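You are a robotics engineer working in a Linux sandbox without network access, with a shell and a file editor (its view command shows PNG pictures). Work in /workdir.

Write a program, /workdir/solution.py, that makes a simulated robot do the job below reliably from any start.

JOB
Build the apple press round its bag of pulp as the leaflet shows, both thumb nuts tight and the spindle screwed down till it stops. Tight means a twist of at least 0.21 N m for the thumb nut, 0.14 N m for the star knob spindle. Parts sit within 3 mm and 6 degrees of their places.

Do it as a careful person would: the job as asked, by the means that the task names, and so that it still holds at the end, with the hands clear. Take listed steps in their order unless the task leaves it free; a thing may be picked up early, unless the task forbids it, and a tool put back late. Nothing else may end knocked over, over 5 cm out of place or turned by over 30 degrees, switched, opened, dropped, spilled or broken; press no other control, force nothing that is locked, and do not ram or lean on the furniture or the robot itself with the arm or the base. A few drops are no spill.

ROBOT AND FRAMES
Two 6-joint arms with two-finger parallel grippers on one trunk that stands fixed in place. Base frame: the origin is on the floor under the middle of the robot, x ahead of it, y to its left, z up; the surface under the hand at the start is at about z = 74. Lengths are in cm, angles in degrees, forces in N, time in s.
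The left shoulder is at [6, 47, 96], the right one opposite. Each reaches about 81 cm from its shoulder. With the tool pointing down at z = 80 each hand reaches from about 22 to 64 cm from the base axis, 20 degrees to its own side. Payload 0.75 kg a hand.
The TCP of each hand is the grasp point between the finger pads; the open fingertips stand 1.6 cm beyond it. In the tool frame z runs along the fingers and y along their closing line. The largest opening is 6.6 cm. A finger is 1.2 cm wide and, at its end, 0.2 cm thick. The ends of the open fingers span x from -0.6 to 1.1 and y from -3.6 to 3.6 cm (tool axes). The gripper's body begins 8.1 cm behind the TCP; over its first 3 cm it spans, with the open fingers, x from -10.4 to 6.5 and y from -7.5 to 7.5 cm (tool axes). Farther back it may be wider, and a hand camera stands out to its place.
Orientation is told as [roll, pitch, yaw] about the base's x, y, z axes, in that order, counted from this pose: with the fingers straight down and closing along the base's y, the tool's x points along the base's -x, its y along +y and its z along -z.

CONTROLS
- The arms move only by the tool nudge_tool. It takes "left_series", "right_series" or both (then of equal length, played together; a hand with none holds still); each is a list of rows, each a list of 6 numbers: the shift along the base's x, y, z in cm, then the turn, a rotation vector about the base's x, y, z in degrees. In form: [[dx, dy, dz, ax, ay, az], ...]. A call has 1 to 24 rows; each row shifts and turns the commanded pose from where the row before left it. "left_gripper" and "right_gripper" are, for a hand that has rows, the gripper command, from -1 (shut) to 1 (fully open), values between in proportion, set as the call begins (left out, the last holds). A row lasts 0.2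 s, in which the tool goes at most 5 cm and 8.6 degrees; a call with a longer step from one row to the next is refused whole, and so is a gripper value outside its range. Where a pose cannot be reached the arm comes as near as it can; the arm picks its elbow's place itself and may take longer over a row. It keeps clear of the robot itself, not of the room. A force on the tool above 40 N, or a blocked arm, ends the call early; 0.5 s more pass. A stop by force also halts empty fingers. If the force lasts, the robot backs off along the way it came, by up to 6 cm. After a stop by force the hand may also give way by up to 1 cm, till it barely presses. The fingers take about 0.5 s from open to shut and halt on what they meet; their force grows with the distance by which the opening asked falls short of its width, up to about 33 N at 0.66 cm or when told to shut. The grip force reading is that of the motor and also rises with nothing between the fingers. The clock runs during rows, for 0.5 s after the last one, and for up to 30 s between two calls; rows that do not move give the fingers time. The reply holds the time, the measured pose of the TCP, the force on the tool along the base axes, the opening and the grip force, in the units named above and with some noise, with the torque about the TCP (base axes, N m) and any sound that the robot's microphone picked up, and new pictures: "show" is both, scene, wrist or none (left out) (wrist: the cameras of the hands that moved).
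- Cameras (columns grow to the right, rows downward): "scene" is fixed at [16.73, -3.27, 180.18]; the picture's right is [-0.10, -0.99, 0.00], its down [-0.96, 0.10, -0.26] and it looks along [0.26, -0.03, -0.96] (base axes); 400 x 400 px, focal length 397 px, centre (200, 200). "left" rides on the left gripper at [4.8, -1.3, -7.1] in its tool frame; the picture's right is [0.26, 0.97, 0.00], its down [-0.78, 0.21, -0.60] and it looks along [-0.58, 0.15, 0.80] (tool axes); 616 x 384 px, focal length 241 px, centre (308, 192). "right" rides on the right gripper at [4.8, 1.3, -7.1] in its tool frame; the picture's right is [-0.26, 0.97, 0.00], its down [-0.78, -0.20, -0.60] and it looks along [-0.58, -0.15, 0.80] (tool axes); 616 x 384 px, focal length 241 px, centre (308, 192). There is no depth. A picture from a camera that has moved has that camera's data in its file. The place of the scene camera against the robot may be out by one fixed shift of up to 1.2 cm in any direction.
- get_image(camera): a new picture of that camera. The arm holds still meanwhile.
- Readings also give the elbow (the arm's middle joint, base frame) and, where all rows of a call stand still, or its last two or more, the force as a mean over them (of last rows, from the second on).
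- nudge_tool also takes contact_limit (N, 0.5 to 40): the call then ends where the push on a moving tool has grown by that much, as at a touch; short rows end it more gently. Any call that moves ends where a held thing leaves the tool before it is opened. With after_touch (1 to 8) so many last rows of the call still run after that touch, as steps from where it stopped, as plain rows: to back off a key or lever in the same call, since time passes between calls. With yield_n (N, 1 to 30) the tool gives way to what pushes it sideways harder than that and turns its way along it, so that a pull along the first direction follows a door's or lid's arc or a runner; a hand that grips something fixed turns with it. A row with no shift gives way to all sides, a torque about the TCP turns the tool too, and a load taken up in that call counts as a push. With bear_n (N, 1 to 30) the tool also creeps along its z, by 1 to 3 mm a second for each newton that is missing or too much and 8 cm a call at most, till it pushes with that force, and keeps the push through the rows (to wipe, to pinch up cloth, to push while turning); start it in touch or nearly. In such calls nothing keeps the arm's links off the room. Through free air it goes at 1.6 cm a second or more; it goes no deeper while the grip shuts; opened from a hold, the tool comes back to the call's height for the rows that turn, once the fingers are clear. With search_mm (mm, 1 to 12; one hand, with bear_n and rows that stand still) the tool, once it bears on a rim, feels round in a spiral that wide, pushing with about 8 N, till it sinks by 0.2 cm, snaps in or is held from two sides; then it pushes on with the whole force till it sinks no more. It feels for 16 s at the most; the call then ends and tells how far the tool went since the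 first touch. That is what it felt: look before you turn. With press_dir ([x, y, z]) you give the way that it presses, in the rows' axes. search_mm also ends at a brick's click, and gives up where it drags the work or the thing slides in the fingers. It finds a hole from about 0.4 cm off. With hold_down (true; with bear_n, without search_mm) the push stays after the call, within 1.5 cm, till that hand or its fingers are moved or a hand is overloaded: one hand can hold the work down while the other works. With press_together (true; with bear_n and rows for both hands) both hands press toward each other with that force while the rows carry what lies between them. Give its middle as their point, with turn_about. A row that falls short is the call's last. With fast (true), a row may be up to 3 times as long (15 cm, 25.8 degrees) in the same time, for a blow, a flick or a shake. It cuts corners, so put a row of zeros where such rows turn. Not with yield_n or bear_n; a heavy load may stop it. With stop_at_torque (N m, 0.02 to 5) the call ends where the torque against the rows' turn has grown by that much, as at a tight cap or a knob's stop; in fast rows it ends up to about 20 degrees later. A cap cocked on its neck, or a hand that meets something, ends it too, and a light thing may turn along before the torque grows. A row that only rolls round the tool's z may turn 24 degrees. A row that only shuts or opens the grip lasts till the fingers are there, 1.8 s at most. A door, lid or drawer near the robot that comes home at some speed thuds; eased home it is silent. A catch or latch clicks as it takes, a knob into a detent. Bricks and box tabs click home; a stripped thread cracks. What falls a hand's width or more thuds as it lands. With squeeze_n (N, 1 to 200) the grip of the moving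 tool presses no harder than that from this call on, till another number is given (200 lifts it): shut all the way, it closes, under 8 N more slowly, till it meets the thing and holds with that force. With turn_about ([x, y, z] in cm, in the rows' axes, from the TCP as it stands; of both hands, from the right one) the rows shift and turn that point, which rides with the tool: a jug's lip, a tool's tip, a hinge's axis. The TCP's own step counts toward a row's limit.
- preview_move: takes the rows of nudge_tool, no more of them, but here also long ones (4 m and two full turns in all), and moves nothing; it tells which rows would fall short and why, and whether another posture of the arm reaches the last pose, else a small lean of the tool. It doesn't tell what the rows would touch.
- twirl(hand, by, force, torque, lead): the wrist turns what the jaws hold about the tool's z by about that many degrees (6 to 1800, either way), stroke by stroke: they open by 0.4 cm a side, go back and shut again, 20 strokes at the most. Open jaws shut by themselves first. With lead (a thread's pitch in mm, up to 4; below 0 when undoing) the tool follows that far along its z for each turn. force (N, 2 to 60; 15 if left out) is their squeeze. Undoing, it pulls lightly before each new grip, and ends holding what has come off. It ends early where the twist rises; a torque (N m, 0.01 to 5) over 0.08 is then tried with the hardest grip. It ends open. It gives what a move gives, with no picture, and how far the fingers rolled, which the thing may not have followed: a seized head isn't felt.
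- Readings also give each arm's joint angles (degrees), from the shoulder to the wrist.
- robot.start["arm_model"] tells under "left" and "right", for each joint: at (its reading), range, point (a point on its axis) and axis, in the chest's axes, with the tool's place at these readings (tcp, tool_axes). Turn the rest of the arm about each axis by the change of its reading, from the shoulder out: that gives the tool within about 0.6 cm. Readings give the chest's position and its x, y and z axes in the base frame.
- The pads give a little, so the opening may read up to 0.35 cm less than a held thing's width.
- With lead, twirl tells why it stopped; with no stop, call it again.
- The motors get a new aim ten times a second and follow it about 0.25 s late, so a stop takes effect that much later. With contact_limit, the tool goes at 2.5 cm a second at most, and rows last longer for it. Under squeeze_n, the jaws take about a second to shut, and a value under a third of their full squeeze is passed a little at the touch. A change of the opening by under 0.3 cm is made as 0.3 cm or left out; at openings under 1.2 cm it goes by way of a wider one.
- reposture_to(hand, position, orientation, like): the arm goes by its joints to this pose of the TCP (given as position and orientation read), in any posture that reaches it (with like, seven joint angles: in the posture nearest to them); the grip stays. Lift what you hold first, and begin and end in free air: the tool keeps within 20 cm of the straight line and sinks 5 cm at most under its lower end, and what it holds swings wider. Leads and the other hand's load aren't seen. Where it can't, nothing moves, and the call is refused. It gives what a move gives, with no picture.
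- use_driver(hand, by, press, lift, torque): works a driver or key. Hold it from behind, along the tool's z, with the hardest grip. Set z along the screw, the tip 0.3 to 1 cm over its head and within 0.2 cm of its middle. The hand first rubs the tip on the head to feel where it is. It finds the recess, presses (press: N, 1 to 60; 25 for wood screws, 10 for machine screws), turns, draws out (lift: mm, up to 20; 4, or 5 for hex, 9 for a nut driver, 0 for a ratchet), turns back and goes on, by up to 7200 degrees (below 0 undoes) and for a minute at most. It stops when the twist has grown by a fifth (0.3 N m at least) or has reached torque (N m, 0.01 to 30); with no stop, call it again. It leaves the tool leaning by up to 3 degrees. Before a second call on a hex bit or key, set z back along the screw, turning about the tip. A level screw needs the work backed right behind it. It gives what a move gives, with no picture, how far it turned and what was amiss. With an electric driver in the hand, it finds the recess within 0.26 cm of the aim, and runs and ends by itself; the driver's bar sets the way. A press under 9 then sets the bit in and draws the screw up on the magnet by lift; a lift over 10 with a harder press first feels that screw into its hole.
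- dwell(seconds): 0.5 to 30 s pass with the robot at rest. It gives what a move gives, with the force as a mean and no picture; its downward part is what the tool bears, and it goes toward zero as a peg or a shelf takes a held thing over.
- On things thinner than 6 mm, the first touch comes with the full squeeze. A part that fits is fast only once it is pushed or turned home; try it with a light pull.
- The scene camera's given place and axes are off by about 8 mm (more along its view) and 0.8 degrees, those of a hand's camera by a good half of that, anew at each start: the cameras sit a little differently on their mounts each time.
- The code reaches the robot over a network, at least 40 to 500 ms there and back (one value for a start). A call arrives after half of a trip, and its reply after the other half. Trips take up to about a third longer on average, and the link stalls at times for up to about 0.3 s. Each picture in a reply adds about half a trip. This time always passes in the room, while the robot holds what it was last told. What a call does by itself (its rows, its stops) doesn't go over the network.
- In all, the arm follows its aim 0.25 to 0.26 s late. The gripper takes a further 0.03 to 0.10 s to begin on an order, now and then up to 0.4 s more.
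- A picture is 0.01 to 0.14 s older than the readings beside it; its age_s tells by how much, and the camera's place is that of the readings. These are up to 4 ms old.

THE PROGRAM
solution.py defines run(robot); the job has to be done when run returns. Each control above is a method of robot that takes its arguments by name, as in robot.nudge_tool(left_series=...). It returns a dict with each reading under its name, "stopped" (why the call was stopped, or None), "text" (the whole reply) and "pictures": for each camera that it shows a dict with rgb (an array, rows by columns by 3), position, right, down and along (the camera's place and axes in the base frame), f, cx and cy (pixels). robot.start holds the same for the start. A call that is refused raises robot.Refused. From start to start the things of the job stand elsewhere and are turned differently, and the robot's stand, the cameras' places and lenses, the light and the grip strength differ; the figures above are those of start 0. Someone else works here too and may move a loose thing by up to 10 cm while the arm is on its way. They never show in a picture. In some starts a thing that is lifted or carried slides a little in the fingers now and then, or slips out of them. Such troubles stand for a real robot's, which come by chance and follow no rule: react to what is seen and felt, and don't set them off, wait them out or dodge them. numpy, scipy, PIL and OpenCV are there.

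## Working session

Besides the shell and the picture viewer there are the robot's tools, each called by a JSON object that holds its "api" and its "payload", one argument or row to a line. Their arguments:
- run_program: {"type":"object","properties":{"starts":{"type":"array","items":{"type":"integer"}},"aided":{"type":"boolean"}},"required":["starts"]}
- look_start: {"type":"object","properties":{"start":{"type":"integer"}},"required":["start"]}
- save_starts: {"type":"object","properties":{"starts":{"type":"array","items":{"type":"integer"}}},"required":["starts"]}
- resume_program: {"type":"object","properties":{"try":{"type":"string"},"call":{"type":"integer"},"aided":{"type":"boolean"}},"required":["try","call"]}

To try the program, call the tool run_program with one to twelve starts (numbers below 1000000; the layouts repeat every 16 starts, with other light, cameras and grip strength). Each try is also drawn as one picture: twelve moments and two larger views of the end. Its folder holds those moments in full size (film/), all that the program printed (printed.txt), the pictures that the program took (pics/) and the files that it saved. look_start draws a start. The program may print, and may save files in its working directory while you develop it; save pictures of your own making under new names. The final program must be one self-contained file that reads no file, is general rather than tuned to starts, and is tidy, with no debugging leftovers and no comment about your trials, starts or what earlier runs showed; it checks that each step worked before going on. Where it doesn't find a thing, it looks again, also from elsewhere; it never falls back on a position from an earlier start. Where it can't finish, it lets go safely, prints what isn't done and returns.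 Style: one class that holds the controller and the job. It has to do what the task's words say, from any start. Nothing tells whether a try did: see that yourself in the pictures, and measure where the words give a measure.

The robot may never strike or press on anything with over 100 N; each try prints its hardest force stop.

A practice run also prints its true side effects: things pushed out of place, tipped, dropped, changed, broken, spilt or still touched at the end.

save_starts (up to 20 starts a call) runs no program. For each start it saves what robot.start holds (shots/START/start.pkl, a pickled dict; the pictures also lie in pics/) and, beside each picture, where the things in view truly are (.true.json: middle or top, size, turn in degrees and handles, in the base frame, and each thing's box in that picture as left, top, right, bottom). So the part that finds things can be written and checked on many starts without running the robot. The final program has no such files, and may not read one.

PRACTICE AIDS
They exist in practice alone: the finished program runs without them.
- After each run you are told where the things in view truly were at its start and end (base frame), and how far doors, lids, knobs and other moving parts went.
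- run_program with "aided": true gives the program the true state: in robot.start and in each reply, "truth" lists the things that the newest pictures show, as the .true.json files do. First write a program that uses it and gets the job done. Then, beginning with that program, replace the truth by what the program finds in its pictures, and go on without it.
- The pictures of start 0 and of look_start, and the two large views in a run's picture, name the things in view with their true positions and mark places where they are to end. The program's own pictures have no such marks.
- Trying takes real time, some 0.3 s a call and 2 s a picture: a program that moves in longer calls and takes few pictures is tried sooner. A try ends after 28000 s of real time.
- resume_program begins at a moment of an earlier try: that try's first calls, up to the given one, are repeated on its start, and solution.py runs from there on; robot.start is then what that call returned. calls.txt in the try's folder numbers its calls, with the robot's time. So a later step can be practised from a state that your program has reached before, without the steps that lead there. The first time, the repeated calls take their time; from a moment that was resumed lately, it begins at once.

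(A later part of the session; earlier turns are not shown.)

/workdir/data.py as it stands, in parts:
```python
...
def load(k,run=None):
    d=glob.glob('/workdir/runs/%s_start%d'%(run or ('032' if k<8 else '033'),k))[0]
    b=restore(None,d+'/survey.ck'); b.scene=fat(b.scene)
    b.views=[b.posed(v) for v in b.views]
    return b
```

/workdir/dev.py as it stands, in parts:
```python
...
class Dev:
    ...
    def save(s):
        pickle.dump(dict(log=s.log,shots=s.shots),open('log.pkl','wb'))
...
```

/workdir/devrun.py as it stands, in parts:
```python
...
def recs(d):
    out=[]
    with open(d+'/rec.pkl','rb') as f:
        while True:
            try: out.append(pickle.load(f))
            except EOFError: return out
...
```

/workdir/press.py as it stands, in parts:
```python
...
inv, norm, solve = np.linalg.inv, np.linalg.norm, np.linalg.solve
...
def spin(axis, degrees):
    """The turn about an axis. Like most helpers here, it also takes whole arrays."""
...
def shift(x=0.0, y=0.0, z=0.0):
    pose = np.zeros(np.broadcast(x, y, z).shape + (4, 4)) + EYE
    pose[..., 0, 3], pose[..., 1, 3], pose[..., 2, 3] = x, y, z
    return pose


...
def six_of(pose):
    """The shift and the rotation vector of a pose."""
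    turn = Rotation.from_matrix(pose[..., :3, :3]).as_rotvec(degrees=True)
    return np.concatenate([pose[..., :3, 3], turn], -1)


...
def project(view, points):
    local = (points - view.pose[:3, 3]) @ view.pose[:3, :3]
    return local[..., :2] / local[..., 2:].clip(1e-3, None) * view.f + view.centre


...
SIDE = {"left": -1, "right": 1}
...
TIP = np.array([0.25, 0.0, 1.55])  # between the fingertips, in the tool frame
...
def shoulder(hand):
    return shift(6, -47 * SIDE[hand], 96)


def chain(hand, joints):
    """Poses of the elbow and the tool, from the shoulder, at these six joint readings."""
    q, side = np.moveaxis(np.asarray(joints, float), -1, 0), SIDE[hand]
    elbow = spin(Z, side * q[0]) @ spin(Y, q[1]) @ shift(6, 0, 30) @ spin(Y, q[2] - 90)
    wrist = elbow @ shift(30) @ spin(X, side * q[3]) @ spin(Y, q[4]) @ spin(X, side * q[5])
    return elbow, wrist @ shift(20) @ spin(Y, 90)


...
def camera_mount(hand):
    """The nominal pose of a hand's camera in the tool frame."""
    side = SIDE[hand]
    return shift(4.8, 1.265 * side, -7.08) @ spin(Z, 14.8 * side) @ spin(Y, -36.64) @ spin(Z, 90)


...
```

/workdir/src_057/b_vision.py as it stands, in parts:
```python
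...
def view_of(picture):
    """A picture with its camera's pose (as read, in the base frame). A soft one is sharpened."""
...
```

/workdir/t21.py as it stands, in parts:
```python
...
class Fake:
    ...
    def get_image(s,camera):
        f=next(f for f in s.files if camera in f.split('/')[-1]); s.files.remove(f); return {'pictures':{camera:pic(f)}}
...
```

View /workdir/runs/058_start112/film.png

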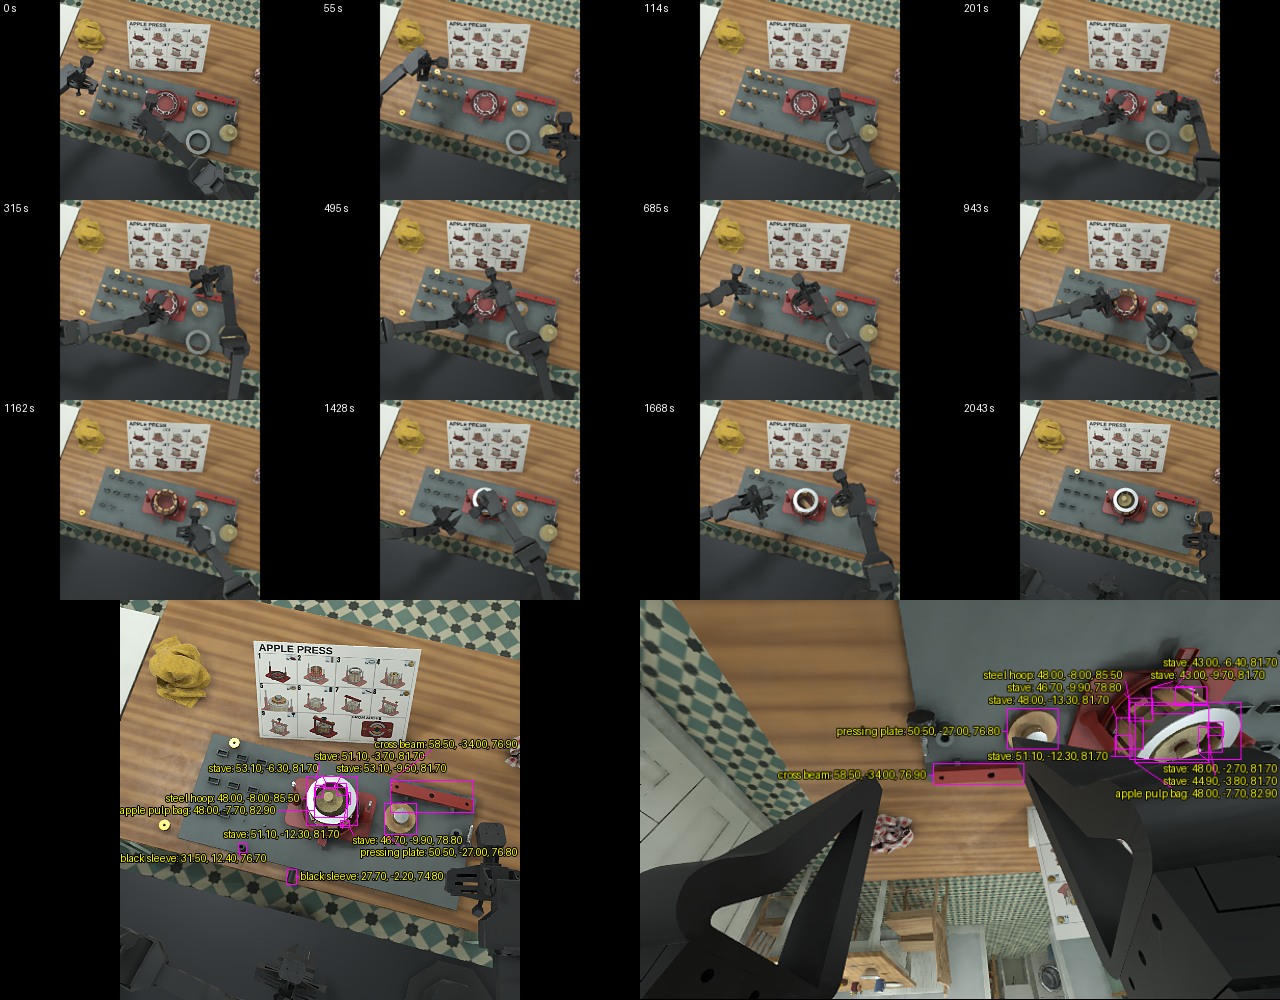

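```bash
cd /workdir; export OMP_NUM_THREADS=1; python - <<'E'
from devrun import *
np.set_printoptions(precision=2,suppress=True,linewidth=200)
import glob
for d in ['runs/058_start112']+sorted(glob.glob('runs/057_*')):
    R=[r for r in recs(d) if r[0]=='send']; last={}; D={'left':[], 'right':[]}
    for _,h,aim,aims,before,after,trim,clock,held,force in R:
        if h in last and np.allclose(last[h][0],aim) and held and last[h][3] and last[h][4]==1:
            a=chain(h,last[h][1])[1]@shift(*TIP); b=chain(h,before)[1]@shift(*TIP)
            if norm(before-last[h][1])>0: D[h].append(np.r_[(b-a)[:3,3],before-last[h][1]])
        last[h]=(aims[-1],after,clock,held,len(aims))
    for h in D:
        x=np.array(D[h])
        if len(x): print(d[5:],h[0],len(x),'mean',x.mean(0)[:3],'rms',np.sqrt((x**2).mean(0)))
E
grep -n "TROUBLE\|^MOVE\|STEP" runs/058_start112/log.txt | head -14; ls runs/058_start112/s | wc -l
```

```text
058_start112 r 57 mean [-0.07  0.18 -0.26] rms [0.15 0.19 0.26 0.25 0.37 0.35 0.05 0.32 0.28]
057_start111 l 7 mean [-0.03  0.   -0.04] rms [0.05 0.03 0.06 0.06 0.06 0.14 0.11 0.13 0.19]
057_start111 r 11 mean [ 0.06  0.02 -0.03] rms [0.07 0.04 0.05 0.06 0.17 0.25 0.11 0.17 0.11]
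057_start112 l 9 mean [ 0.01 -0.04  0.04] rms [0.06 0.06 0.07 0.06 0.09 0.22 0.11 0.12 0.07]
057_start112 r 34 mean [ 0.13  0.16 -0.22] rms [0.15 0.2  0.23 0.13 0.59 0.67 0.06 0.2  0.16]
057_start113 l 11 mean [-0.01  0.05 -0.01] rms [0.02 0.05 0.03 0.04 0.1  0.19 0.07 0.09 0.11]
057_start113 r 8 mean [-0.01 -0.12 -0.06] rms [0.05 0.12 0.08 0.08 0.17 0.42 0.15 0.19 0.21]
057_start114 l 11 mean [ 0.   -0.03 -0.  ] rms [0.03 0.05 0.03 0.04 0.06 0.12 0.11 0.17 0.19]
057_start114 r 9 mean [-0.01  0.06 -0.04] rms [0.04 0.08 0.07 0.09 0.2  0.33 0.15 0.3  0.18]
057_start115 l 11 mean [-0.04 -0.05 -0.04] rms [0.07 0.07 0.07 0.08 0.13 0.22 0.07 0.16 0.07]
057_start115 r 8 mean [ 0.02  0.11 -0.01] rms [0.04 0.12 0.02 0.12 0.17 0.27 0.09 0.12 0.21]
057_start116 l 10 mean [ 0.    0.03 -0.02] rms [0.03 0.03 0.02 0.05 0.1  0.2  0.15 0.15 0.09]
057_start116 r 10 mean [-0.02 -0.09 -0.02] rms [0.03 0.09 0.04 0.06 0.19 0.39 0.06 0.21 0.04]
057_start117 l 7 mean [ 0.03  0.01 -0.02] rms [0.04 0.03 0.05 0.04 0.04 0.13 0.17 0.09 0.2 ]
057_start117 r 10 mean [-0.08  0.02 -0.01] rms [0.08 0.03 0.02 0.08 0.12 0.22 0.08 0.1  0.11]
057_start118 l 11 mean [ 0.01  0.03 -0.  ] rms [0.03 0.04 0.04 0.04 0.09 0.17 0.05 0.14 0.08]
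057_start118 r 4 mean [-0.03 -0.06 -0.  ] rms [0.04 0.07 0.05 0.03 0.18 0.37 0.12 0.19 0.13]
057_start119 l 8 mean [-0.03  0.   -0.01] rms [0.04 0.03 0.02 0.05 0.15 0.3  0.15 0.19 0.17]
057_start119 r 12 mean [ 0.08 -0.06 -0.02] rms [0.09 0.07 0.04 0.09 0.08 0.1  0.1  0.13 0.05]
057_start120 l 6 mean [-0.02  0.06 -0.03] rms [0.03 0.07 0.04 0.02 0.08 0.2  0.11 0.09 0.13]
057_start120 r 8 mean [ 0.02 -0.05 -0.02] rms [0.03 0.06 0.04 0.1  0.07 0.15 0.15 0.15 0.17]
34:STEP hoop
35:MOVE hoop right w1.82 h2.15 t0 cost 1.3 drop 0.00 [-15.5 -21.8   0.9]->[ 0.   0.  10.6]
123:TROUBLE the hoop doesn't go in [2.97, 1.54]
124:MOVE hoop right w1.66 h1.79 t2 cost 1.5 drop 0.00 [ 0.   0.  10.6]->[ 0.   0.  10.6]
257:TROUBLE the hoop doesn't go in [2.97, 1.52]
258:MOVE hoop right w1.66 h1.82 t4 cost 1.5 drop 0.00 [ 0.   0.  10.6]->[ 0.   0.  10.6]
338:TROUBLE the hoop doesn't go in [2.97, 1.52]
339:MOVE hoop right w1.66 h1.86 t3 cost 1.4 drop 0.00 [ 0.   0.  10.6]->[ 0.   0.  10.6]
473:TROUBLE the hoop doesn't go in [2.97, 1.5]
474:STEP bag
475:MOVE bag right w2.35 h8.17 t6 cost 7.6 drop 0.00 [ -7.  -36.1   0.9]->[0.  0.  3.5]
516:TROUBLE the right arm stopped short: stopped in row 1 (right hand): the force on the tool passed its limit at 40 N (the readings are from after the stop); the commanded pose is now the measured one [2.97, 2.27]
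520:MOVE bag right w2.34 h7.92 t36 cost 0.7 drop 0.00 [0.  0.  3.5]->[0.  0.  3.5]
539:TROUBLE the bag has slid in the fingers [2.97, 2.24]
78
```

```bash
cd /workdir; export OMP_NUM_THREADS=1; ls shots | tr '\n' ' '; sed -n 1,60p src/b_vision.py; python - <<'E'
from devrun import *
import glob
np.set_printoptions(precision=2,suppress=True,linewidth=200)
for f in sorted(glob.glob('shots/*/start.pkl'))[:20]:
    st=pickle.load(open(f,'rb')); out=[]
    for hand in SIDE:
        pose=shift(*st[f"{hand}_position"]); pose[:3,:3]=Rotation.from_euler("xyz",st[f"{hand}_orientation"],degrees=True).as_matrix(); pose=pose@spin(Y,180)
        v=view_of(st['pictures'][hand]); out.append(six_of(inv(pose)@v.pose@inv(camera_mount(hand))))
    print(f,*out)
E
```

```text
0 1 10 11 12 13 14 15 2 3 4 5 6 7 8 9 
# ---------------------------------------------------------------- pictures

def view_of(picture):
    """A picture with its camera's pose (as read, in the base frame). A soft one is sharpened."""
    pose = shift(*picture["position"])
    u, _, v = np.linalg.svd(np.c_[picture["right"], picture["down"], picture["along"]])
    pose[:3, :3] = u @ v
    rgb = np.array(picture["rgb"], np.uint8)
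    tone = 16 * np.sqrt(cv2.GaussianBlur(rgb.astype(np.float32), (0, 0), 0.6) + 4)
    detail = tone - cv2.GaussianBlur(tone, (0, 0), 1.5)
    tone += detail * np.clip(1.5 / (np.median(abs(detail)) + 1e-3) - 2, 0, 2)
    return Rec(rgb=rgb, tone=tone, pose=pose, f=picture["f"], robot=[], maps={},
               centre=np.array([picture["cx"], picture["cy"]]) - 0.5)


def project(view, points):
    local = (points - view.pose[:3, 3]) @ view.pose[:3, :3]
    return local[..., :2] / local[..., 2:].clip(1e-3, None) * view.f + view.centre


def in_frame(view, pixels, margin=3):
    size = np.array(view.rgb.shape[1::-1])
    return ((pixels > margin) & (pixels < size - 1 - margin)).all(-1)


def sample(image, pixels):
    """The image's values at a 2-D array of pixel places."""
    return cv2.remap(image, pixels.astype(np.float32), None, cv2.INTER_LINEAR,
                     borderMode=cv2.BORDER_REPLICATE)


def tint_at(view, points):
    """Brightness, red over green and green over blue, as logarithms, at a 2-D array of points."""
    logs = np.log(sample(view.rgb, project(view, points)) + 8.0)
    return logs @ [[1 / 3, 1, 0], [1 / 3, -1, 1], [1 / 3, 0, -1]]


def likeness(kind, tints, ground):
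    """How likely these tints show this sort of part and not the ground, in light or in shade."""
    own = np.exp(-0.5 * (((tints - kind.tint[0]) / kind.tint[1]) ** 2).sum(-1))
    bare = np.exp(-0.5 * (((tints - ground + (0.1, 0, 0)) / (0.22, 0.05, 0.06)) ** 2).sum(-1))
    return own / (own + 3 * bare + 0.1)


def in_sight(view, points, others):
    """Which points the view shows, clear of the other things and of the robot."""
    eye = view.pose[:3, 3]
    seen = in_frame(view, project(view, points))
    seen[seen] = ~hidden(view.robot, eye, points[seen], -0.06)
    seen[seen] = ~hidden(others, eye, points[seen])
    return seen


def seen_edges(view, shape, others):
    """The edges of a shape that the view shows, but for those seen end on."""
    edges = outline(shape, view.pose[:3, 3])
    edges = edges[in_sight(view, edges[:, :3], shape + others)]
    return edges[angle_between(edges[:, 3:], edges[:, :3] - view.pose[:3, 3]) % 172 > 8]

shots/0/start.pkl [ 0.05  0.03 -0.01  0.04  0.06 -0.14] [-0.07 -0.02  0.02  0.06 -0.02 -0.07]
shots/1/start.pkl [ 0.02  0.01  0.01 -0.05 -0.05 -0.06] [-0.05 -0.03  0.01  0.04 -0.08 -0.07]
shots/10/start.pkl [ 0.04 -0.02  0.    0.01 -0.   -0.04] [-0.08  0.02  0.01 -0.06  0.05  0.08]
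shots/11/start.pkl [ 0.06  0.01  0.03  0.01  0.06 -0.09] [-0.06 -0.01 -0.   -0.03  0.06 -0.02]
shots/12/start.pkl [ 0.05  0.02 -0.   -0.12 -0.07 -0.15] [-0.12 -0.03  0.02 -0.05 -0.12 -0.08]
shots/13/start.pkl [ 0.04 -0.06 -0.    0.04 -0.02 -0.01] [-0.06  0.07  0.04  0.01 -0.03  0.02]
shots/14/start.pkl [ 0.    0.06 -0.   -0.02  0.02 -0.13] [ 0.04 -0.08  0.01 -0.06  0.02 -0.06]
shots/15/start.pkl [ 0.06 -0.07  0.01  0.09  0.07  0.06] [-0.06  0.06 -0.01  0.05  0.08  0.09]
shots/2/start.pkl [-0.04  0.   -0.01  0.05  0.05 -0.02] [ 0.08 -0.01  0.    0.02  0.04  0.03]
shots/3/start.pkl [ 0.02 -0.02 -0.01  0.05  0.06  0.17] [-0.04 -0.04 -0.02 -0.02 -0.01  0.15]
shots/4/start.pkl [-0.01  0.03 -0.01  0.07  0.02 -0.05] [ 0.06 -0.01 -0.    0.04 -0.01  0.01]
shots/5/start.pkl [ 0.01 -0.03 -0.    0.03 -0.12  0.  ] [-0.06  0.06 -0.01 -0.02 -0.14  0.02]
shots/6/start.pkl [ 0.02  0.05  0.03  0.01  0.11 -0.01] [ 0.02 -0.06 -0.02 -0.03  0.1  -0.01]
shots/7/start.pkl [ 0.04  0.01  0.03 -0.04  0.01 -0.06] [-0.08 -0.01  0.   -0.07  0.03 -0.08]
shots/8/start.pkl [-0.03 -0.03 -0.01 -0.01 -0.03 -0.05] [ 0.09  0.08  0.02 -0.03 -0.05 -0.  ]
shots/9/start.pkl [ 0.    0.05  0.01 -0.05  0.1  -0.02] [ 0.03 -0.09 -0.01 -0.05  0.09  0.03]
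```

{"api": "save_starts", "payload": {
  "starts": [112,113,116]
}}

```text
shots/112: start.pkl, pics/000_scene.true.json, pics/000_right.true.json, pics/000_left.true.json
shots/113: start.pkl, pics/000_scene.true.json, pics/000_right.true.json, pics/000_left.true.json
shots/116: start.pkl, pics/000_scene.true.json, pics/000_right.true.json, pics/000_left.true.json
```

```bash
cd /workdir; export OMP_NUM_THREADS=1; python - <<'E'
from devrun import *
import glob
np.set_printoptions(precision=3,suppress=True,linewidth=200)
for f in ['shots/%d/start.pkl'%k for k in (112,113,116,0)]:
    st=pickle.load(open(f,'rb')); out=[]
    for hand in SIDE:
        pose=shift(*st[f"{hand}_position"]); pose[:3,:3]=Rotation.from_euler("xyz",st[f"{hand}_orientation"],degrees=True).as_matrix(); pose=pose@spin(Y,180)
        v=view_of(st['pictures'][hand]); out.append(six_of(inv(pose)@v.pose@inv(camera_mount(hand))))
    print(f,*out)
print({k:v for k,v in st['pictures']['right'].items() if k!='rgb'}); print({k:v for k,v in st.items() if k not in('pictures','arm_model','text')})
E
grep -n "get_image" runs/058_start112/calls.txt | head -3; grep -n "camera_mount\|\.mount" src/*.py | cut -c1-150
```

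```text
shots/112/start.pkl [-0.01  -0.023  0.016  0.019 -0.032  0.   ] [-0.113  0.007  0.285 -0.06  -0.063 -0.023]
shots/113/start.pkl [-0.003  0.034  0.01  -0.047  0.027  0.013] [-0.022 -0.093  0.053  0.004  0.027  0.116]
shots/116/start.pkl [0.002 0.015 0.009 0.028 0.043 0.   ] [ 0.05  -0.078  0.028 -0.012  0.081  0.003]
shots/0/start.pkl [ 0.051  0.03  -0.014  0.039  0.064 -0.139] [-0.073 -0.019  0.015  0.056 -0.021 -0.075]
{'position': array([ 30.22,  -2.96, 103.99]), 'right': array([ 0.247,  0.969, -0.023]), 'down': array([ 0.786, -0.186,  0.589]), 'along': array([ 0.566, -0.164, -0.808]), 'f': 240.9, 'cx': 308.0, 'cy': 192.0, 'age_s': 0.029}
{'stopped': None, 'clock': 0.0, 'left_position': [34.23, 24.06, 109.22], 'left_orientation': [0.7, 0.9, -0.1], 'left_contact_force': [0.7, -0.8, 0.7], 'left_ft_torque': [-0.03, 0.0, 0.01], 'left_grip_width': 6.59, 'left_gripper_force': 0.0, 'left_joint angles': [39.1, 2.0, 0.0, 81.5, 0.1, 97.8, 39.0], 'left_elbow': [11.41, 42.6, 125.8], 'right_position': [34.85, -4.31, 96.88], 'right_orientation': [-1.1, 0.9, 0.4], 'right_contact_force': [0.1, -0.8, 1.2], 'right_ft_torque': [0.02, 0.03, 0.02], 'right_grip_width': 6.59, 'right_gripper_force': 0.1, 'right_joint angles': [55.9, 34.9, 0.0, 55.9, 0.1, 90.7, 55.4], 'right_elbow': [18.31, -28.8, 117.21], 'chest position': [0.0, -0.01, 95.99], 'chest axes': [[1.0, 0.0, 0.0], [0.0, 1.0, 0.0], [0.0, 0.0, 1.0]]}
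9:9 15.1 s get_image
13:13 25.4 s get_image
16:16 28.2 s get_image
src/c_arm.py:77:def camera_mount(hand):
src/e_ctl.py:40:            mount=camera_mount(hand), held=None, grip=None, gauge=0.0,
src/e_ctl.py:289:        view.joints = unchain(hand, inv(shoulder(hand)) @ view.pose @ inv(camera_mount(hand)))
src/e_ctl.py:296:        view.pose = tool @ self.arms[view.hand].mount
src/e_ctl.py:322:            six = six_of(inv(cameras) @ self.tool(hand, joints, calibration) @ arm.mount)
src/e_ctl.py:363:        reach = self.arms[hand].mount[:3, 3] + away[:, None] * SIGHT
src/e_ctl.py:398:        mount, doubt = camera_mount(hand), [0.5] * 3 + [0.1] * 3
src/e_ctl.py:405:        self.arms[hand].mount = inv(fit.change @ start) @ mount
src/f_find.py:118:                        eye = (tool @ arm.mount)[:3, 3]
src/h_hand.py:9:        own_ray = target - (self.tool(hand) @ self.arms[hand].mount)[:3, 3]
src/h_hand.py:14:        rays = target - (tools @ self.arms[other].mount)[:, :3, 3]
```

```bash
cd /workdir; export OMP_NUM_THREADS=1; python - <<'E'
from devrun import *
np.set_printoptions(precision=2,suppress=True,linewidth=220)
import glob
for d in ['runs/057_start112','runs/057_start113','runs/057_start116','runs/057_start119','runs/056_start107']:
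    R=[r for r in recs(d) if r[0]=='send']; last={}; D={'left':[], 'right':[]}; prev=None
    for _,h,aim,aims,before,after,trim,clock,held,force in R:
        if h in last and prev==h and np.allclose(last[h][0],aim) and norm(before-last[h][1])>0:
            a=chain(h,last[h][1])[1]; b=chain(h,before)[1]
            D[h].append(np.r_[six_of(inv(a)@b),(b-a)[:3,3]])
        last[h]=(aims[-1],after,clock,held,len(aims)); prev=h
    for h in D:
        x=np.array(D[h]); m=np.median(x,0)
        print(d[5:],h[0],len(x),'tool',m[:6],'mad',1.48*np.median(abs(x-m),0)[:6],'base',m[6:],'mad',1.48*np.median(abs(x-m),0)[6:])
E
cat > solution.py <<'E'
import numpy as np, pickle
def run(robot):
    out=[robot.start]
    r=robot.get_image(camera='right'); print(sorted(r)); out.append(r)
    for k in range(10):
        out.append(robot.nudge_tool(right_series=[[0,0,0.3,2*(k%3-1),3*(k%2),6]]*3,left_series=[[0,0,0,2*(k%3-1),3*(k%2),-6]]*3,show='wrist'))
        out.append(robot.get_image(camera='right')); out.append(robot.get_image(camera='left'))
        out.append(robot.dwell(seconds=1))
    for r in out:
        for p in r.get('pictures',{}).values(): p['rgb']=None
    pickle.dump(out,open('o.pkl','wb'))
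E
```

```text
057_start112 l 85 tool [ 0.01 -0.    0.    0.    0.    0.  ] mad [0.07 0.04 0.07 0.2  0.13 0.13] base [0.   0.02 0.  ] mad [0.07 0.06 0.06]
057_start112 r 146 tool [-0.06  0.    0.09  0.01  0.    0.02] mad [0.16 0.04 0.24 0.13 0.13 0.09] base [ 0.02  0.01 -0.1 ] mad [0.13 0.13 0.17]
057_start113 l 118 tool [ 0.02 -0.   -0.    0.04 -0.    0.  ] mad [0.09 0.06 0.08 0.17 0.15 0.12] base [-0.01  0.04 -0.02] mad [0.06 0.06 0.07]
057_start113 r 56 tool [-0.02 -0.03  0.    0.06 -0.01  0.08] mad [0.08 0.08 0.06 0.14 0.12 0.13] base [ 0.   -0.08 -0.  ] mad [0.05 0.1  0.07]
057_start116 l 83 tool [0.02 0.   0.01 0.07 0.01 0.01] mad [0.09 0.05 0.05 0.16 0.15 0.16] base [ 0.    0.02 -0.02] mad [0.06 0.07 0.06]
057_start116 r 104 tool [ 0.   -0.04 -0.    0.03  0.    0.07] mad [0.09 0.07 0.04 0.23 0.15 0.11] base [-0.02 -0.04 -0.01] mad [0.05 0.09 0.06]
057_start119 l 76 tool [ 0.01 -0.03 -0.01  0.03  0.    0.05] mad [0.05 0.06 0.03 0.13 0.14 0.12] base [-0.02  0.01  0.  ] mad [0.05 0.04 0.03]
057_start119 r 109 tool [-0.   -0.03  0.01  0.04  0.    0.04] mad [0.07 0.07 0.05 0.15 0.15 0.15] base [ 0.01 -0.02 -0.01] mad [0.08 0.07 0.06]
056_start107 l 84 tool [ 0.03 -0.    0.01  0.09 -0.    0.  ] mad [0.09 0.05 0.06 0.15 0.14 0.19] base [-0.01  0.03 -0.02] mad [0.06 0.05 0.05]
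056_start107 r 105 tool [ 0.04 -0.03 -0.    0.    0.1   0.05] mad [0.08 0.09 0.03 0.16 0.14 0.08] base [-0.03 -0.04 -0.01] mad [0.08 0.07 0.04]
```

{"api": "run_program", "payload": {
  "starts": [112],
  "aided": true
}}

```text
start 112: the program ran to its end; ended at 29 s after 41 calls; force stops 0; side effects: none; picture: runs/060_start112/film.png
truly, at the start (base frame, cm): stave middle [56.5, 26.0, 79.1], turned -90.0 degrees; stave middle [56.5, 20.2, 79.1], turned -90.0 degrees; stave middle [56.5, 14.4, 79.1], turned -90.0 degrees; stave middle [56.5, 8.6, 79.1], turned -90.0 degrees; stave middle [48.0, 26.0, 79.1], turned -90.0 degrees; stave middle [48.0, 20.2, 79.1], turned -90.0 degrees; stave middle [48.0, 14.4, 79.1], turned -90.0 degrees; stave middle [48.0, 8.6, 79.1], turned -90.0 degrees; stave middle [39.5, 26.0, 79.1], turned -90.0 degrees; stave middle [39.5, 20.2, 79.1], turned -90.0 degrees; steel hoop middle [32.5, -29.8, 75.8], turned 13.0 degrees; apple pulp bag middle [41.0, -44.1, 78.9], turned -95.0 degrees; pressing plate middle [50.5, -27.0, 76.8], turned -90.0 degrees; cross beam middle [58.5, -34.0, 76.9], turned -90.0 degrees; black sleeve middle [31.5, 12.4, 76.7], turned 36.0 degrees; black sleeve middle [27.7, -2.2, 74.8], turned -91.0 degrees
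truly, at the end (base frame, cm): stave middle [56.5, 26.0, 79.1], turned -90.0 degrees; stave middle [56.5, 20.2, 79.1], turned -90.0 degrees; stave middle [56.5, 14.4, 79.1], turned -90.0 degrees; stave middle [56.5, 8.6, 79.1], turned -90.0 degrees; stave middle [48.0, 26.0, 79.1], turned -90.0 degrees; stave middle [48.0, 20.2, 79.1], turned -90.0 degrees; stave middle [48.0, 14.4, 79.1], turned -90.0 degrees; stave middle [48.0, 8.6, 79.1], turned -90.0 degrees; stave middle [39.5, 26.0, 79.1], turned -90.0 degrees; stave middle [39.5, 20.2, 79.1], turned -90.0 degrees; steel hoop middle [32.5, -29.8, 75.8], turned 13.0 degrees; apple pulp bag middle [41.0, -44.1, 78.9], turned -95.0 degrees; pressing plate middle [50.5, -27.0, 76.8], turned -90.0 degrees; cross beam middle [58.5, -34.0, 76.9], turned -90.0 degrees; black sleeve middle [31.5, 12.4, 76.7], turned 36.0 degrees; black sleeve middle [27.7, -2.2, 74.8], turned -91.0 degrees
['pictures', 'stopped', 'taken', 'text', 'truth']
```

```bash
cd /workdir; export OMP_NUM_THREADS=1; python - <<'E'
from devrun import *
np.set_printoptions(precision=2,suppress=True,linewidth=220)
O=pickle.load(open('runs/060_start112/o.pkl','rb')); last=None
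def rd(st,hand):
    pose=shift(*st[f"{hand}_position"]); pose[:3,:3]=Rotation.from_euler("xyz",st[f"{hand}_orientation"],degrees=True).as_matrix(); return pose@spin(Y,180)
def cam(p):
    pose=shift(*p['position']); u,_,v=np.linalg.svd(np.c_[p['right'],p['down'],p['along']]); pose[:3,:3]=u@v; return pose
for r in O[:30]:
    same='clock' in r
    if same:
        if last is not None and not r.get('pictures'): print('   dwell',*[six_of(inv(rd(last,h))@rd(r,h)) for h in SIDE])
        last=r
    print('same ' if same else 'later',*[(h[0],six_of(inv(rd(last,h))@cam(p)@inv(camera_mount(h)))) for h,p in r.get('pictures',{}).items() if h!='scene']) if r.get('pictures') else 0
print(O[1]['text'][:600])
E
```

```text
same  ('r', array([-0.11,  0.01,  0.28, -0.06, -0.06, -0.02])) ('l', array([-0.01, -0.02,  0.02,  0.02, -0.03,  0.  ]))
later ('r', array([-0.11, -0.01,  0.29, -0.06, -0.06, -0.  ]))
same  ('r', array([-0.17, -0.  ,  0.28, -0.01,  0.03,  0.07])) ('l', array([-0.02, -0.01,  0.02,  0.06, -0.03,  0.01]))
later ('r', array([-0.19,  0.01,  0.27, -0.04, -0.  ,  0.07]))
later ('l', array([-0.03, -0.02, -0.01,  0.28, -0.1 ,  0.09]))
   dwell [ 0.01  0.03  0.02  0.3  -0.09  0.11] [-0.01  0.03  0.01 -0.1  -0.   -0.  ]
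same  ('r', array([-0.19, -0.  ,  0.25,  0.  ,  0.03,  0.02])) ('l', array([-0.04, -0.05, -0.02, -0.04,  0.04, -0.08]))
later ('r', array([-0.19,  0.  ,  0.38,  0.09,  0.29,  0.01]))
later ('l', array([-0.04, -0.04, -0.02, -0.04,  0.03, -0.08]))
   dwell [-0.    0.05 -0.06  0.   -0.    0.  ] [ 0.02 -0.05  0.14  0.1   0.4  -0.01]
same  ('r', array([-0.21,  0.02,  0.26, -0.04, -0.05, -0.02])) ('l', array([-0.02, -0.  ,  0.01,  0.03,  0.03, -0.01]))
later ('r', array([-0.2 ,  0.02,  0.27, -0.04, -0.03, -0.07]))
later ('l', array([-0.01,  0.1 ,  0.01, -0.13,  0.21,  0.15]))
   dwell [-0.01  0.09 -0.02 -0.14  0.22  0.17] [ 0.03 -0.01  0.    0.01  0.   -0.1 ]
same  ('r', array([-0.21,  0.03,  0.29,  0.04,  0.02, -0.02])) ('l', array([-0.05, -0.02, -0.  , -0.04, -0.04, -0.02]))
later ('r', array([-0.21,  0.03,  0.28, -0.04,  0.02, -0.08]))
later ('l', array([-0.09, -0.  , -0.04,  0.05, -0.01,  0.18]))
   dwell [-0.05  0.02 -0.02  0.06 -0.05  0.21] [-0.01 -0.03 -0.   -0.09  0.01 -0.1 ]
same  ('r', array([-0.19,  0.04,  0.28,  0.01, -0.02,  0.07])) ('l', array([ 0.  ,  0.  , -0.01, -0.02, -0.  ,  0.  ]))
later ('r', array([-0.19,  0.04,  0.28,  0.01, -0.03,  0.07]))
later ('l', array([-0.  , -0.01, -0.  , -0.19,  0.31,  0.23]))
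   dwell [-0.01 -0.07 -0.02 -0.02  0.24  0.55] [ 0.01  0.01 -0.01  0.   -0.    0.  ]
same  ('r', array([-0.21, -0.02,  0.27, -0.03, -0.02,  0.03])) ('l', array([-0.03,  0.01,  0.  , -0.04,  0.01, -0.01]))
later ('r', array([-0.21, -0.01,  0.27, -0.06, -0.02,  0.01]))
later ('l', array([ 0.01,  0.05,  0.01, -0.02,  0.14,  0.01]))
   dwell [ 0.02  0.04 -0.02 -0.03  0.13  0.06] [ 0.01  0.01 -0.02 -0.1   0.   -0.  ]
same  ('r', array([-0.23,  0.  ,  0.29,  0.07,  0.02,  0.03])) ('l', array([-0.03,  0.02, -0.01, -0.03,  0.03, -0.06]))
later ('r', array([-0.23,  0.  ,  0.29,  0.07,  0.02,  0.03]))
later ('l', array([-0.02,  0.02, -0.01, -0.07,  0.12,  0.08]))
   dwell [ 0.01 -0.    0.   -0.05  0.16  0.15] [ 0.    0.01 -0.04  0.1   0.   -0.  ]
taken
```

```bash
cd /workdir; export OMP_NUM_THREADS=1; python - <<'E'
from devrun import *
np.set_printoptions(precision=2,suppress=True,linewidth=220)
O=pickle.load(open('runs/060_start112/o.pkl','rb'))
def rd(st,hand):
    pose=shift(*st[f"{hand}_position"]); pose[:3,:3]=Rotation.from_euler("xyz",st[f"{hand}_orientation"],degrees=True).as_matrix(); return pose@spin(Y,180)
def cam(p):
    pose=shift(*p['position']); u,_,v=np.linalg.svd(np.c_[p['right'],p['down'],p['along']]); pose[:3,:3]=u@v; return pose
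for h in SIDE:
    A=[];B=[]
    for r in O:
        if 'clock' in r and r.get('pictures'):
            q=np.delete(np.array(r[h+'_joint angles']),2); fk=shoulder(h)@chain(h,q)[1]
            A.append(six_of(inv(fk)@rd(r,h))); B.append(six_of(inv(fk)@cam(r['pictures'][h])@inv(camera_mount(h))))
    print(h,'reading',np.mean(A,0),np.std(A,0),'\n  camera',np.mean(B,0),np.std(B,0))
    print(np.array(B)[:,:3].T-np.array(A)[:,:3].T)
E
```

```text
left reading [ 0.02 -0.03 -0.04 -0.01 -0.05 -0.03] [0.03 0.03 0.01 0.05 0.04 0.05] 
  camera [ 0.   -0.03 -0.04 -0.01 -0.03 -0.06] [0.03 0.03 0.02 0.03 0.04 0.03]
[[-0.01 -0.03 -0.04 -0.02 -0.05  0.   -0.03 -0.03  0.02  0.02 -0.01]
 [-0.02 -0.01 -0.05 -0.   -0.02  0.    0.01  0.02  0.05  0.01  0.02]
 [ 0.02  0.02 -0.02  0.01 -0.   -0.01  0.   -0.01 -0.   -0.   -0.02]]
right reading [ 0.01  0.01 -0.05 -0.01 -0.06  0.03] [0.02 0.03 0.02 0.04 0.04 0.06] 
  camera [-0.19  0.02  0.23 -0.   -0.07  0.05] [0.03 0.03 0.02 0.02 0.05 0.04]
[[-0.11 -0.17 -0.19 -0.21 -0.21 -0.19 -0.21 -0.23 -0.23 -0.24 -0.24]
 [ 0.01 -0.   -0.    0.02  0.03  0.04 -0.02  0.   -0.02 -0.02  0.01]
 [ 0.28  0.28  0.25  0.26  0.29  0.28  0.27  0.29  0.27  0.25  0.29]]
```

{"api": "save_starts", "payload": {
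  "starts": [91,92,93,94,95,96,97,98,99,100,101,102,103,104,105,106,107,108,109,110]
}}

```text
shots/91: start.pkl, pics/000_scene.true.json, pics/000_right.true.json, pics/000_left.true.json
shots/92: start.pkl, pics/000_scene.true.json, pics/000_right.true.json, pics/000_left.true.json
shots/93: start.pkl, pics/000_scene.true.json, pics/000_right.true.json, pics/000_left.true.json
shots/94: start.pkl, pics/000_scene.true.json, pics/000_right.true.json, pics/000_left.true.json
shots/95: start.pkl, pics/000_scene.true.json, pics/000_right.true.json, pics/000_left.true.json
shots/96: start.pkl, pics/000_scene.true.json, pics/000_right.true.json, pics/000_left.true.json
shots/97: start.pkl, pics/000_scene.true.json, pics/000_right.true.json, pics/000_left.true.json
shots/98: start.pkl, pics/000_scene.true.json, pics/000_right.true.json, pics/000_left.true.json
shots/99: start.pkl, pics/000_scene.true.json, pics/000_right.true.json, pics/000_left.true.json
shots/100: start.pkl, pics/000_scene.true.json, pics/000_right.true.json, pics/000_left.true.json
shots/101: start.pkl, pics/000_scene.true.json, pics/000_right.true.json, pics/000_left.true.json
shots/102: start.pkl, pics/000_scene.true.json, pics/000_right.true.json, pics/000_left.true.json
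shots/103: start.pkl, pics/000_scene.true.json, pics/000_right.true.json, pics/000_left.true.json
shots/104: start.pkl, pics/000_scene.true.json, pics/000_right.true.json, pics/000_left.true.json
shots/105: start.pkl, pics/000_scene.true.json, pics/000_right.true.json, pics/000_left.true.json
shots/106: start.pkl, pics/000_scene.true.json, pics/000_right.true.json, pics/000_left.true.json
shots/107: start.pkl, pics/000_scene.true.json, pics/000_right.true.json, pics/000_left.true.json
shots/108: start.pkl, pics/000_scene.true.json, pics/000_right.true.json, pics/000_left.true.json
shots/109: start.pkl, pics/000_scene.true.json, pics/000_right.true.json, pics/000_left.true.json
shots/110: start.pkl, pics/000_scene.true.json, pics/000_right.true.json, pics/000_left.true.json
```

```bash
cd /workdir; export OMP_NUM_THREADS=1; python - <<'E'
from devrun import *
np.set_printoptions(precision=2,suppress=True,linewidth=200)
for k in range(91,111):
    st=pickle.load(open('shots/%d/start.pkl'%k,'rb')); out=[]
    for hand in SIDE:
        pose=shift(*st[f"{hand}_position"]); pose[:3,:3]=Rotation.from_euler("xyz",st[f"{hand}_orientation"],degrees=True).as_matrix(); pose=pose@spin(Y,180)
        v=view_of(st['pictures'][hand]); out.append(six_of(inv(pose)@v.pose@inv(camera_mount(hand)))[:3])
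    print(k,*out, end=' | ' if k%2 else '\n')
E
```

```text
91 [-0.01  0.02  0.  ] [ 0.07 -0.04 -0.  ] | 92 [-0.01 -0.   -0.  ] [ 0.07  0.1  -0.01]
93 [-0.04 -0.03  0.01] [0.11 0.04 0.01] | 94 [ 0.02  0.05 -0.  ] [-0.03 -0.08  0.02]
95 [ 0.02 -0.04  0.03] [-0.05  0.06 -0.  ] | 96 [-0.01  0.01  0.  ] [ 0.07 -0.02  0.  ]
97 [ 0.03 -0.03  0.02] [-0.07  0.1  -0.  ] | 98 [0.   0.05 0.  ] [-0.02 -0.03  0.02]
99 [ 0.06 -0.04  0.01] [-0.05  0.07  0.02] | 100 [ 0.03  0.01 -0.  ] [-0.05  0.01  0.01]
101 [ 0.05 -0.01 -0.  ] [-0.05  0.04 -0.  ] | 102 [-0.02 -0.04 -0.01] [ 0.01  0.05 -0.01]
103 [-0.01  0.01  0.01] [ 0.05 -0.04  0.01] | 104 [-0.05  0.03  0.03] [ 0.11 -0.06  0.04]
105 [ 0.05 -0.03  0.02] [-0.06  0.   -0.  ] | 106 [-0.02  0.05  0.01] [ 0.03 -0.06 -0.03]
107 [0.05 0.04 0.01] [ 0.08 -0.08  0.03] | 108 [0.02 0.02 0.03] [-0.06 -0.08  0.01]
109 [0.03 0.03 0.  ] [-0.05 -0.01 -0.  ] | 110 [0.   0.03 0.01] [ 0.06 -0.07  0.02]
```

```bash
cd /workdir; export OMP_NUM_THREADS=1; cat sv.py; grep -n "\[s[0-9]\|TROUBLE" runs/058_start112/log.txt | sed -e 's/ call.*//' | awk '/TROUBLE/{print prev, $0} {prev=$0}' | cut -c1-90 | head -5; python - <<'E'
from devrun import *
import glob
ims=[]
for k in (2,9,15,21,27,33,39,45,50,54,57,60):
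    d=pickle.load(open('runs/058_start112/s/%03d.pkl'%k,'rb')); v=d['views'][0]
    c=project(v,np.array([[0,0,8.]]))[0]; x,y=int(np.clip(c[0]-100,0,416)),int(np.clip(c[1]-90,0,204))
    im=cv2.resize(v.rgb[y:y+180,x:x+200].copy(),None,fx=1.5,fy=1.5); cv2.putText(im,str(k)+d['kind'],(5,20),0,0.7,(255,255,0),2); ims.append(im)
from PIL import Image
Image.fromarray(np.vstack([np.hstack(ims[i:i+4]) for i in (0,4,8)])).save('v/m.png')
E
```

```text
"""sv.py RUN n1 n2 ... : shows stored fits"""
from devrun import *
import glob
d=sorted(glob.glob('/workdir/runs/%s*'%sys.argv[1]))[0]; ims=[]; raw='-r' in sys.argv; wide='-w' in sys.argv
for n in [a for a in sys.argv[2:] if a[0]!='-']:
    D=pickle.load(open(d+'/s/%03d.pkl'%int(n),'rb')); K=getattr(press,D['kind'].upper()); S=placed(K.shape,D['pose']); P=moved(D['pose'],K.skin); c=(P.max(0)+P.min(0))/2; r=norm(P-c,axis=1).max()*1.25+.8
    for v in D['views']:
        v=fat(v)
        if wide: ims.append(draw(v,None if raw else S+fixtures(),D['others'],sc=1.4,text=n+v.hand))
        else: ims.append(draw(v,None if raw else S,fixtures()+D['others'],sc=min(8,200/(r*241/norm(v.pose[:3,3]-c))),crop=(c,200),text=n+v.hand))
sheet(ims,min(len(ims),2 if wide else 4))
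119:  [s9 123:TROUBLE the hoop doesn't go in [2.97, 1.54]
253:  [s27 257:TROUBLE the hoop doesn't go in [2.97, 1.52]
325:  [s35 338:TROUBLE the hoop doesn't go in [2.97, 1.52]
469:  [s53 473:TROUBLE the hoop doesn't go in [2.97, 1.5]
512:  [s58 516:TROUBLE the right arm stopped short: stopped in row 1 (right hand): the for
```

View /workdir/v/m.png

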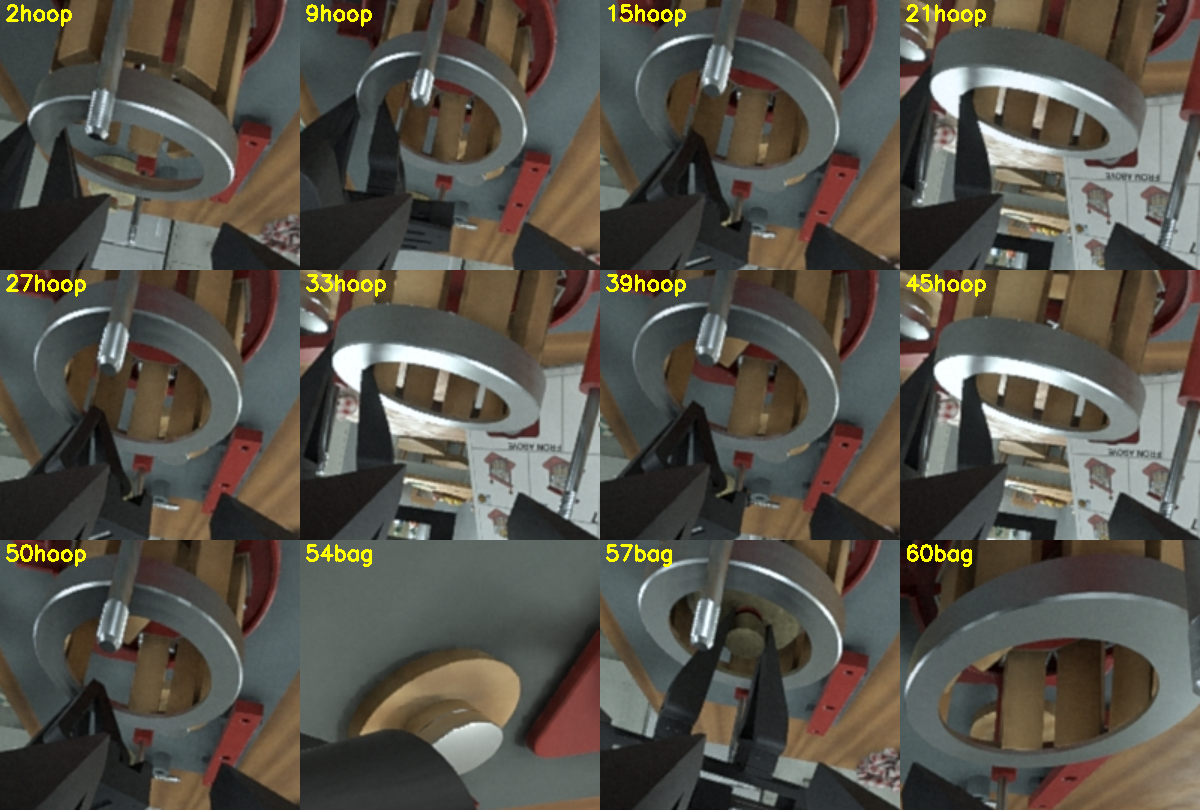

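```bash
cd /workdir; export OMP_NUM_THREADS=1 OPENBLAS_NUM_THREADS=1; cp -r src src_hover; cp src_057/* src/; sed -n 60,191p src/f_find.py; grep -n "picture(" src/*.py
```

```text
        """
        core = (poses @ kind.core)[:, :3, 3].mean(0)
        core[Z] = moved(poses[len(poses) // 2], kind.skin)[:, Z].min() + shifts[:, Z].mean() + PROBE
        points = core + grid(*[(-1, 1)] * 2, (0, 1, 2))
        uses = [in_sight(view, points, others).mean() / norm(view.pose[:3, 3] - core)
                for view in views]
        views = [views[k] for k in np.argsort(uses)[:-6:-1] if uses[k] > 0]
        fits, cell = [], norm(CELLS - core, axis=1).argmin()
        solids = others[:2] + others[len(self.fixed):]
        for start in search(kind.shape, poses, shifts, views, others, 1, 3 + len(poses) // 12, 60):
            fit = align(placed(kind.shape, start), start @ kind.core, views, others,
                        [0.3] * 3 + [6] * 3)
            fit.pose, fit.views = fit.change @ start, views
            body = moved(fit.pose, kind.body)
            tints = [tint_at(view, body[None])[0, in_sight(view, body, others)] - view.light[cell]
                     for view in views]
            ground = WOOD * ~on_board(body.mean(0))
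            colour = likeness(kind, np.vstack([np.zeros(3), *tints]), ground).mean()
            fit.colour = colour  #dbg
            gap = distance(others, moved(fit.pose, kind.skin), 1.5).min()
            buried = distance(solids, (fit.pose @ kind.core)[None, :3, 3], 1)[0] < 0
            unrest = max(gap - 0.3, -gap - 0.8, 2 * buried)
            fit.worth = 0.79 * fit.share / kind.usual + 0.3 * (colour - unrest)
            fits.append(fit)
        return max(fits, key=lambda fit: fit.worth)

    def grounded(self, kind, fit):
        """The fitted pose, drawn toward the cameras till the part doesn't stick in the table."""
        sunk = max(-distance(self.fixed[:2], moved(fit.pose, kind.skin), 1).min(), 0)
        ray = unit(sum(unit((view.pose - fit.pose)[:3, 3]) for view in fit.views))
        return shift(*ray * sunk / max(ray[Z], 0.3)) @ fit.pose

    def identify(self, part, views):
        """Seeks a part in these views, and notes its pose and whether that is beyond doubt."""
        kind, others, best = part.kind, self.things(part), None
        for view in views:
            self.lay_out(view, others[2:])
        for poses, shifts in self.guesses(part, views, others):
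            fit = self.best_fit(kind, poses, shifts, views, others)
            if fit.count > 35 and (best is None or fit.worth > best.worth):
                best = fit
            if best is not None and best.worth > 0.92 and best.count > 80:
                break
        part.sure = False
        if best is not None and best.worth > 0.78:
            well_seen = len(best.views) > 1 and best.count > 80
            part.pose = self.grounded(kind, best)
            part.sure = well_seen and best.worth > 0.92 - 0.015 * part.looks
        if best: log("identify", kind.name, best.worth > 0.78, part.sure, "w %.2f s %.2f c %.2f" % (best.worth, best.share, best.colour), best.count, len(best.views), (best.pose @ kind.middle)[:3, 3], best.pose[:3, 2])  #dbg
        if best: show(self, best.views[:2], part, best.pose)  #dbg

    def viewpoints(self, spots, need):
        """Postures of the empty hands that look at some of these spots, chosen by their need."""
        for hand, arm in self.arms.items():
            for target in self.chance.choice(spots, 4, p=need ** 2 / (need ** 2).sum()):
                tools = self.sight_poses(hand, target, span(80, 20), range(-30, 60, 12), (19, 27))
                for tool, joints in zip(tools, self.joints_for(hand, tools)):
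                    if arm.held is None and slack(joints) > 4 and tool[Z, 3] > 11:
                        eye = (tool @ arm.mount)[:3, 3]
                        seen = angle_between(spots - eye, tool[:3, :3] @ SIGHT) < 32
                        yield Rec(hand=hand, joints=joints, eye=eye, seen=seen)

    def next_view(self, part, spots, need, earlier):
        """A picture from a new place, which shows as many as may be of the spots that need it."""
        things, obstacles = self.things(part), self.things()
        eyes = np.array([view.pose[:3, 3] for view in earlier] + [(0, 0, 1e3)])

        def gain(eye, seen):
            novelty = 1 - np.exp(-(norm(eyes - eye, axis=1).min() / 13) ** 2)
            return novelty * seen * np.minimum(1, (20 / norm(spots - eye, axis=1)) ** 2)

        def best_first(offers):
            return sorted(offers, key=lambda offer: -gain(offer.eye, offer.seen) @ need)

        def roomy(offer):
            return self.clearance(offer.hand, offer.joints, obstacles, cap=3.5)[0] > 3

        offers = list(islice(filter(roomy, best_first(self.viewpoints(spots, need))), 50))
        for offer in offers:
            offer.seen[offer.seen] = ~hidden(things, offer.eye, spots[offer.seen])
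        for offer in best_first(offers):
            if self.make_way(offer.hand, offer.joints):
                self.travel(offer.hand, offer.joints)
                view = self.look(offer.hand)[0]
                need *= 1 - 0.7 * gain(offer.eye, in_sight(view, spots, things))
                return view
        raise RuntimeError("there is no place left to look from")

    def seek(self, part):
        """Looks for a part from new places: round where it was last seen, then all over."""
        spots, views = CELLS.reshape(*CELL_GRID, 3)[::4, ::4].reshape(-1, 3), []
        need, known = np.full(len(spots), 0.004), None
        part.haunts = ([] if part.pose is None else [part.pose]) + part.haunts[-2:]
        for looks in range(1, 9):
            if part.pose is not known:
                known = part.pose
                away = norm(spots[:, :2] - (known @ part.kind.middle)[:2, 3], axis=1)
                need += np.exp(-(away / 3) ** 2) + 0.15 * np.exp(-(away / 11) ** 2)
            for _ in range(2):
                views.append(self.next_view(part, spots, need, views))
            part.looks = looks
            self.identify(part, views)
            if part.sure:
                return
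        raise LookupError(f"the {part.kind.name} is nowhere to be seen")

    def find_leaflet(self, views):
        """Adds the leaflet's easel to the things to keep clear of; if unsure, with ample room."""
        edges, others = [wires(zip(LEAFLET, LEAFLET[1:] + LEAFLET[:1]), 1.0)], self.things()
        points = grid([20, 33], [-18, 18], [3, 22])
        views = sorted(views, key=lambda view: -in_sight(view, points, others).sum())[:8]
        starts = search(edges, shift(21) @ spin(Z, span(30, 1.5)),
                        grid(span(6, 0.3), span(18, 0.4), [0]), views, others, 2, 3, 60)
        fits = [align(placed(edges, start), start, views, others, [1, 1, 0.1, 0.3, 0.3, 2],
                      (5, 4, 3, 2, 1, 1)) for start in starts]
        fit, start = max(zip(fits, starts), key=lambda pair: pair[0].share)
        log("leaflet", six_of(fit.change @ start), round(fit.share, 2))  #dbg
        pose, half = (fit.change @ start, 21.3) if fit.share > 0.5 else (shift(BOARD[1] + 1.5), 36)
        easel = slab(0, (-0.5, 19, -half, half), 27, (14, 16, -half, half), step=0)
        self.fixed += placed([easel], pose)

    def take_stock(self, views):
        """Finds the leaflet and the parts in the pictures of the whole table."""
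        self.find_leaflet(views)
        for stave in self.parts:
            near = sorted(views, key=lambda view: norm((view.pose - stave.pose)[:3, 3]))[:8]
            fit = self.match(stave, near, stave.pose, [0.1, 0.1, 0.02, 1, 1, 1])
            stave.sure = fit.share > 0.7 * STAVE.usual
            log("stave", round(fit.share, 2), fit.count)  #dbg
        for kind in BEAM, PLATE, BAG, HOOP, SPINDLE, SLEEVE, SLEEVE, NUT, NUT:
            self.parts.append(new_part(kind))
            self.identify(self.parts[-1], views)
src/e_ctl.py:281:    def picture(self, camera):
src/e_ctl.py:286:        view, other = self.picture(hand), self.arms[OTHER[hand]]
src/e_ctl.py:383:            view = self.picture("scene")
```

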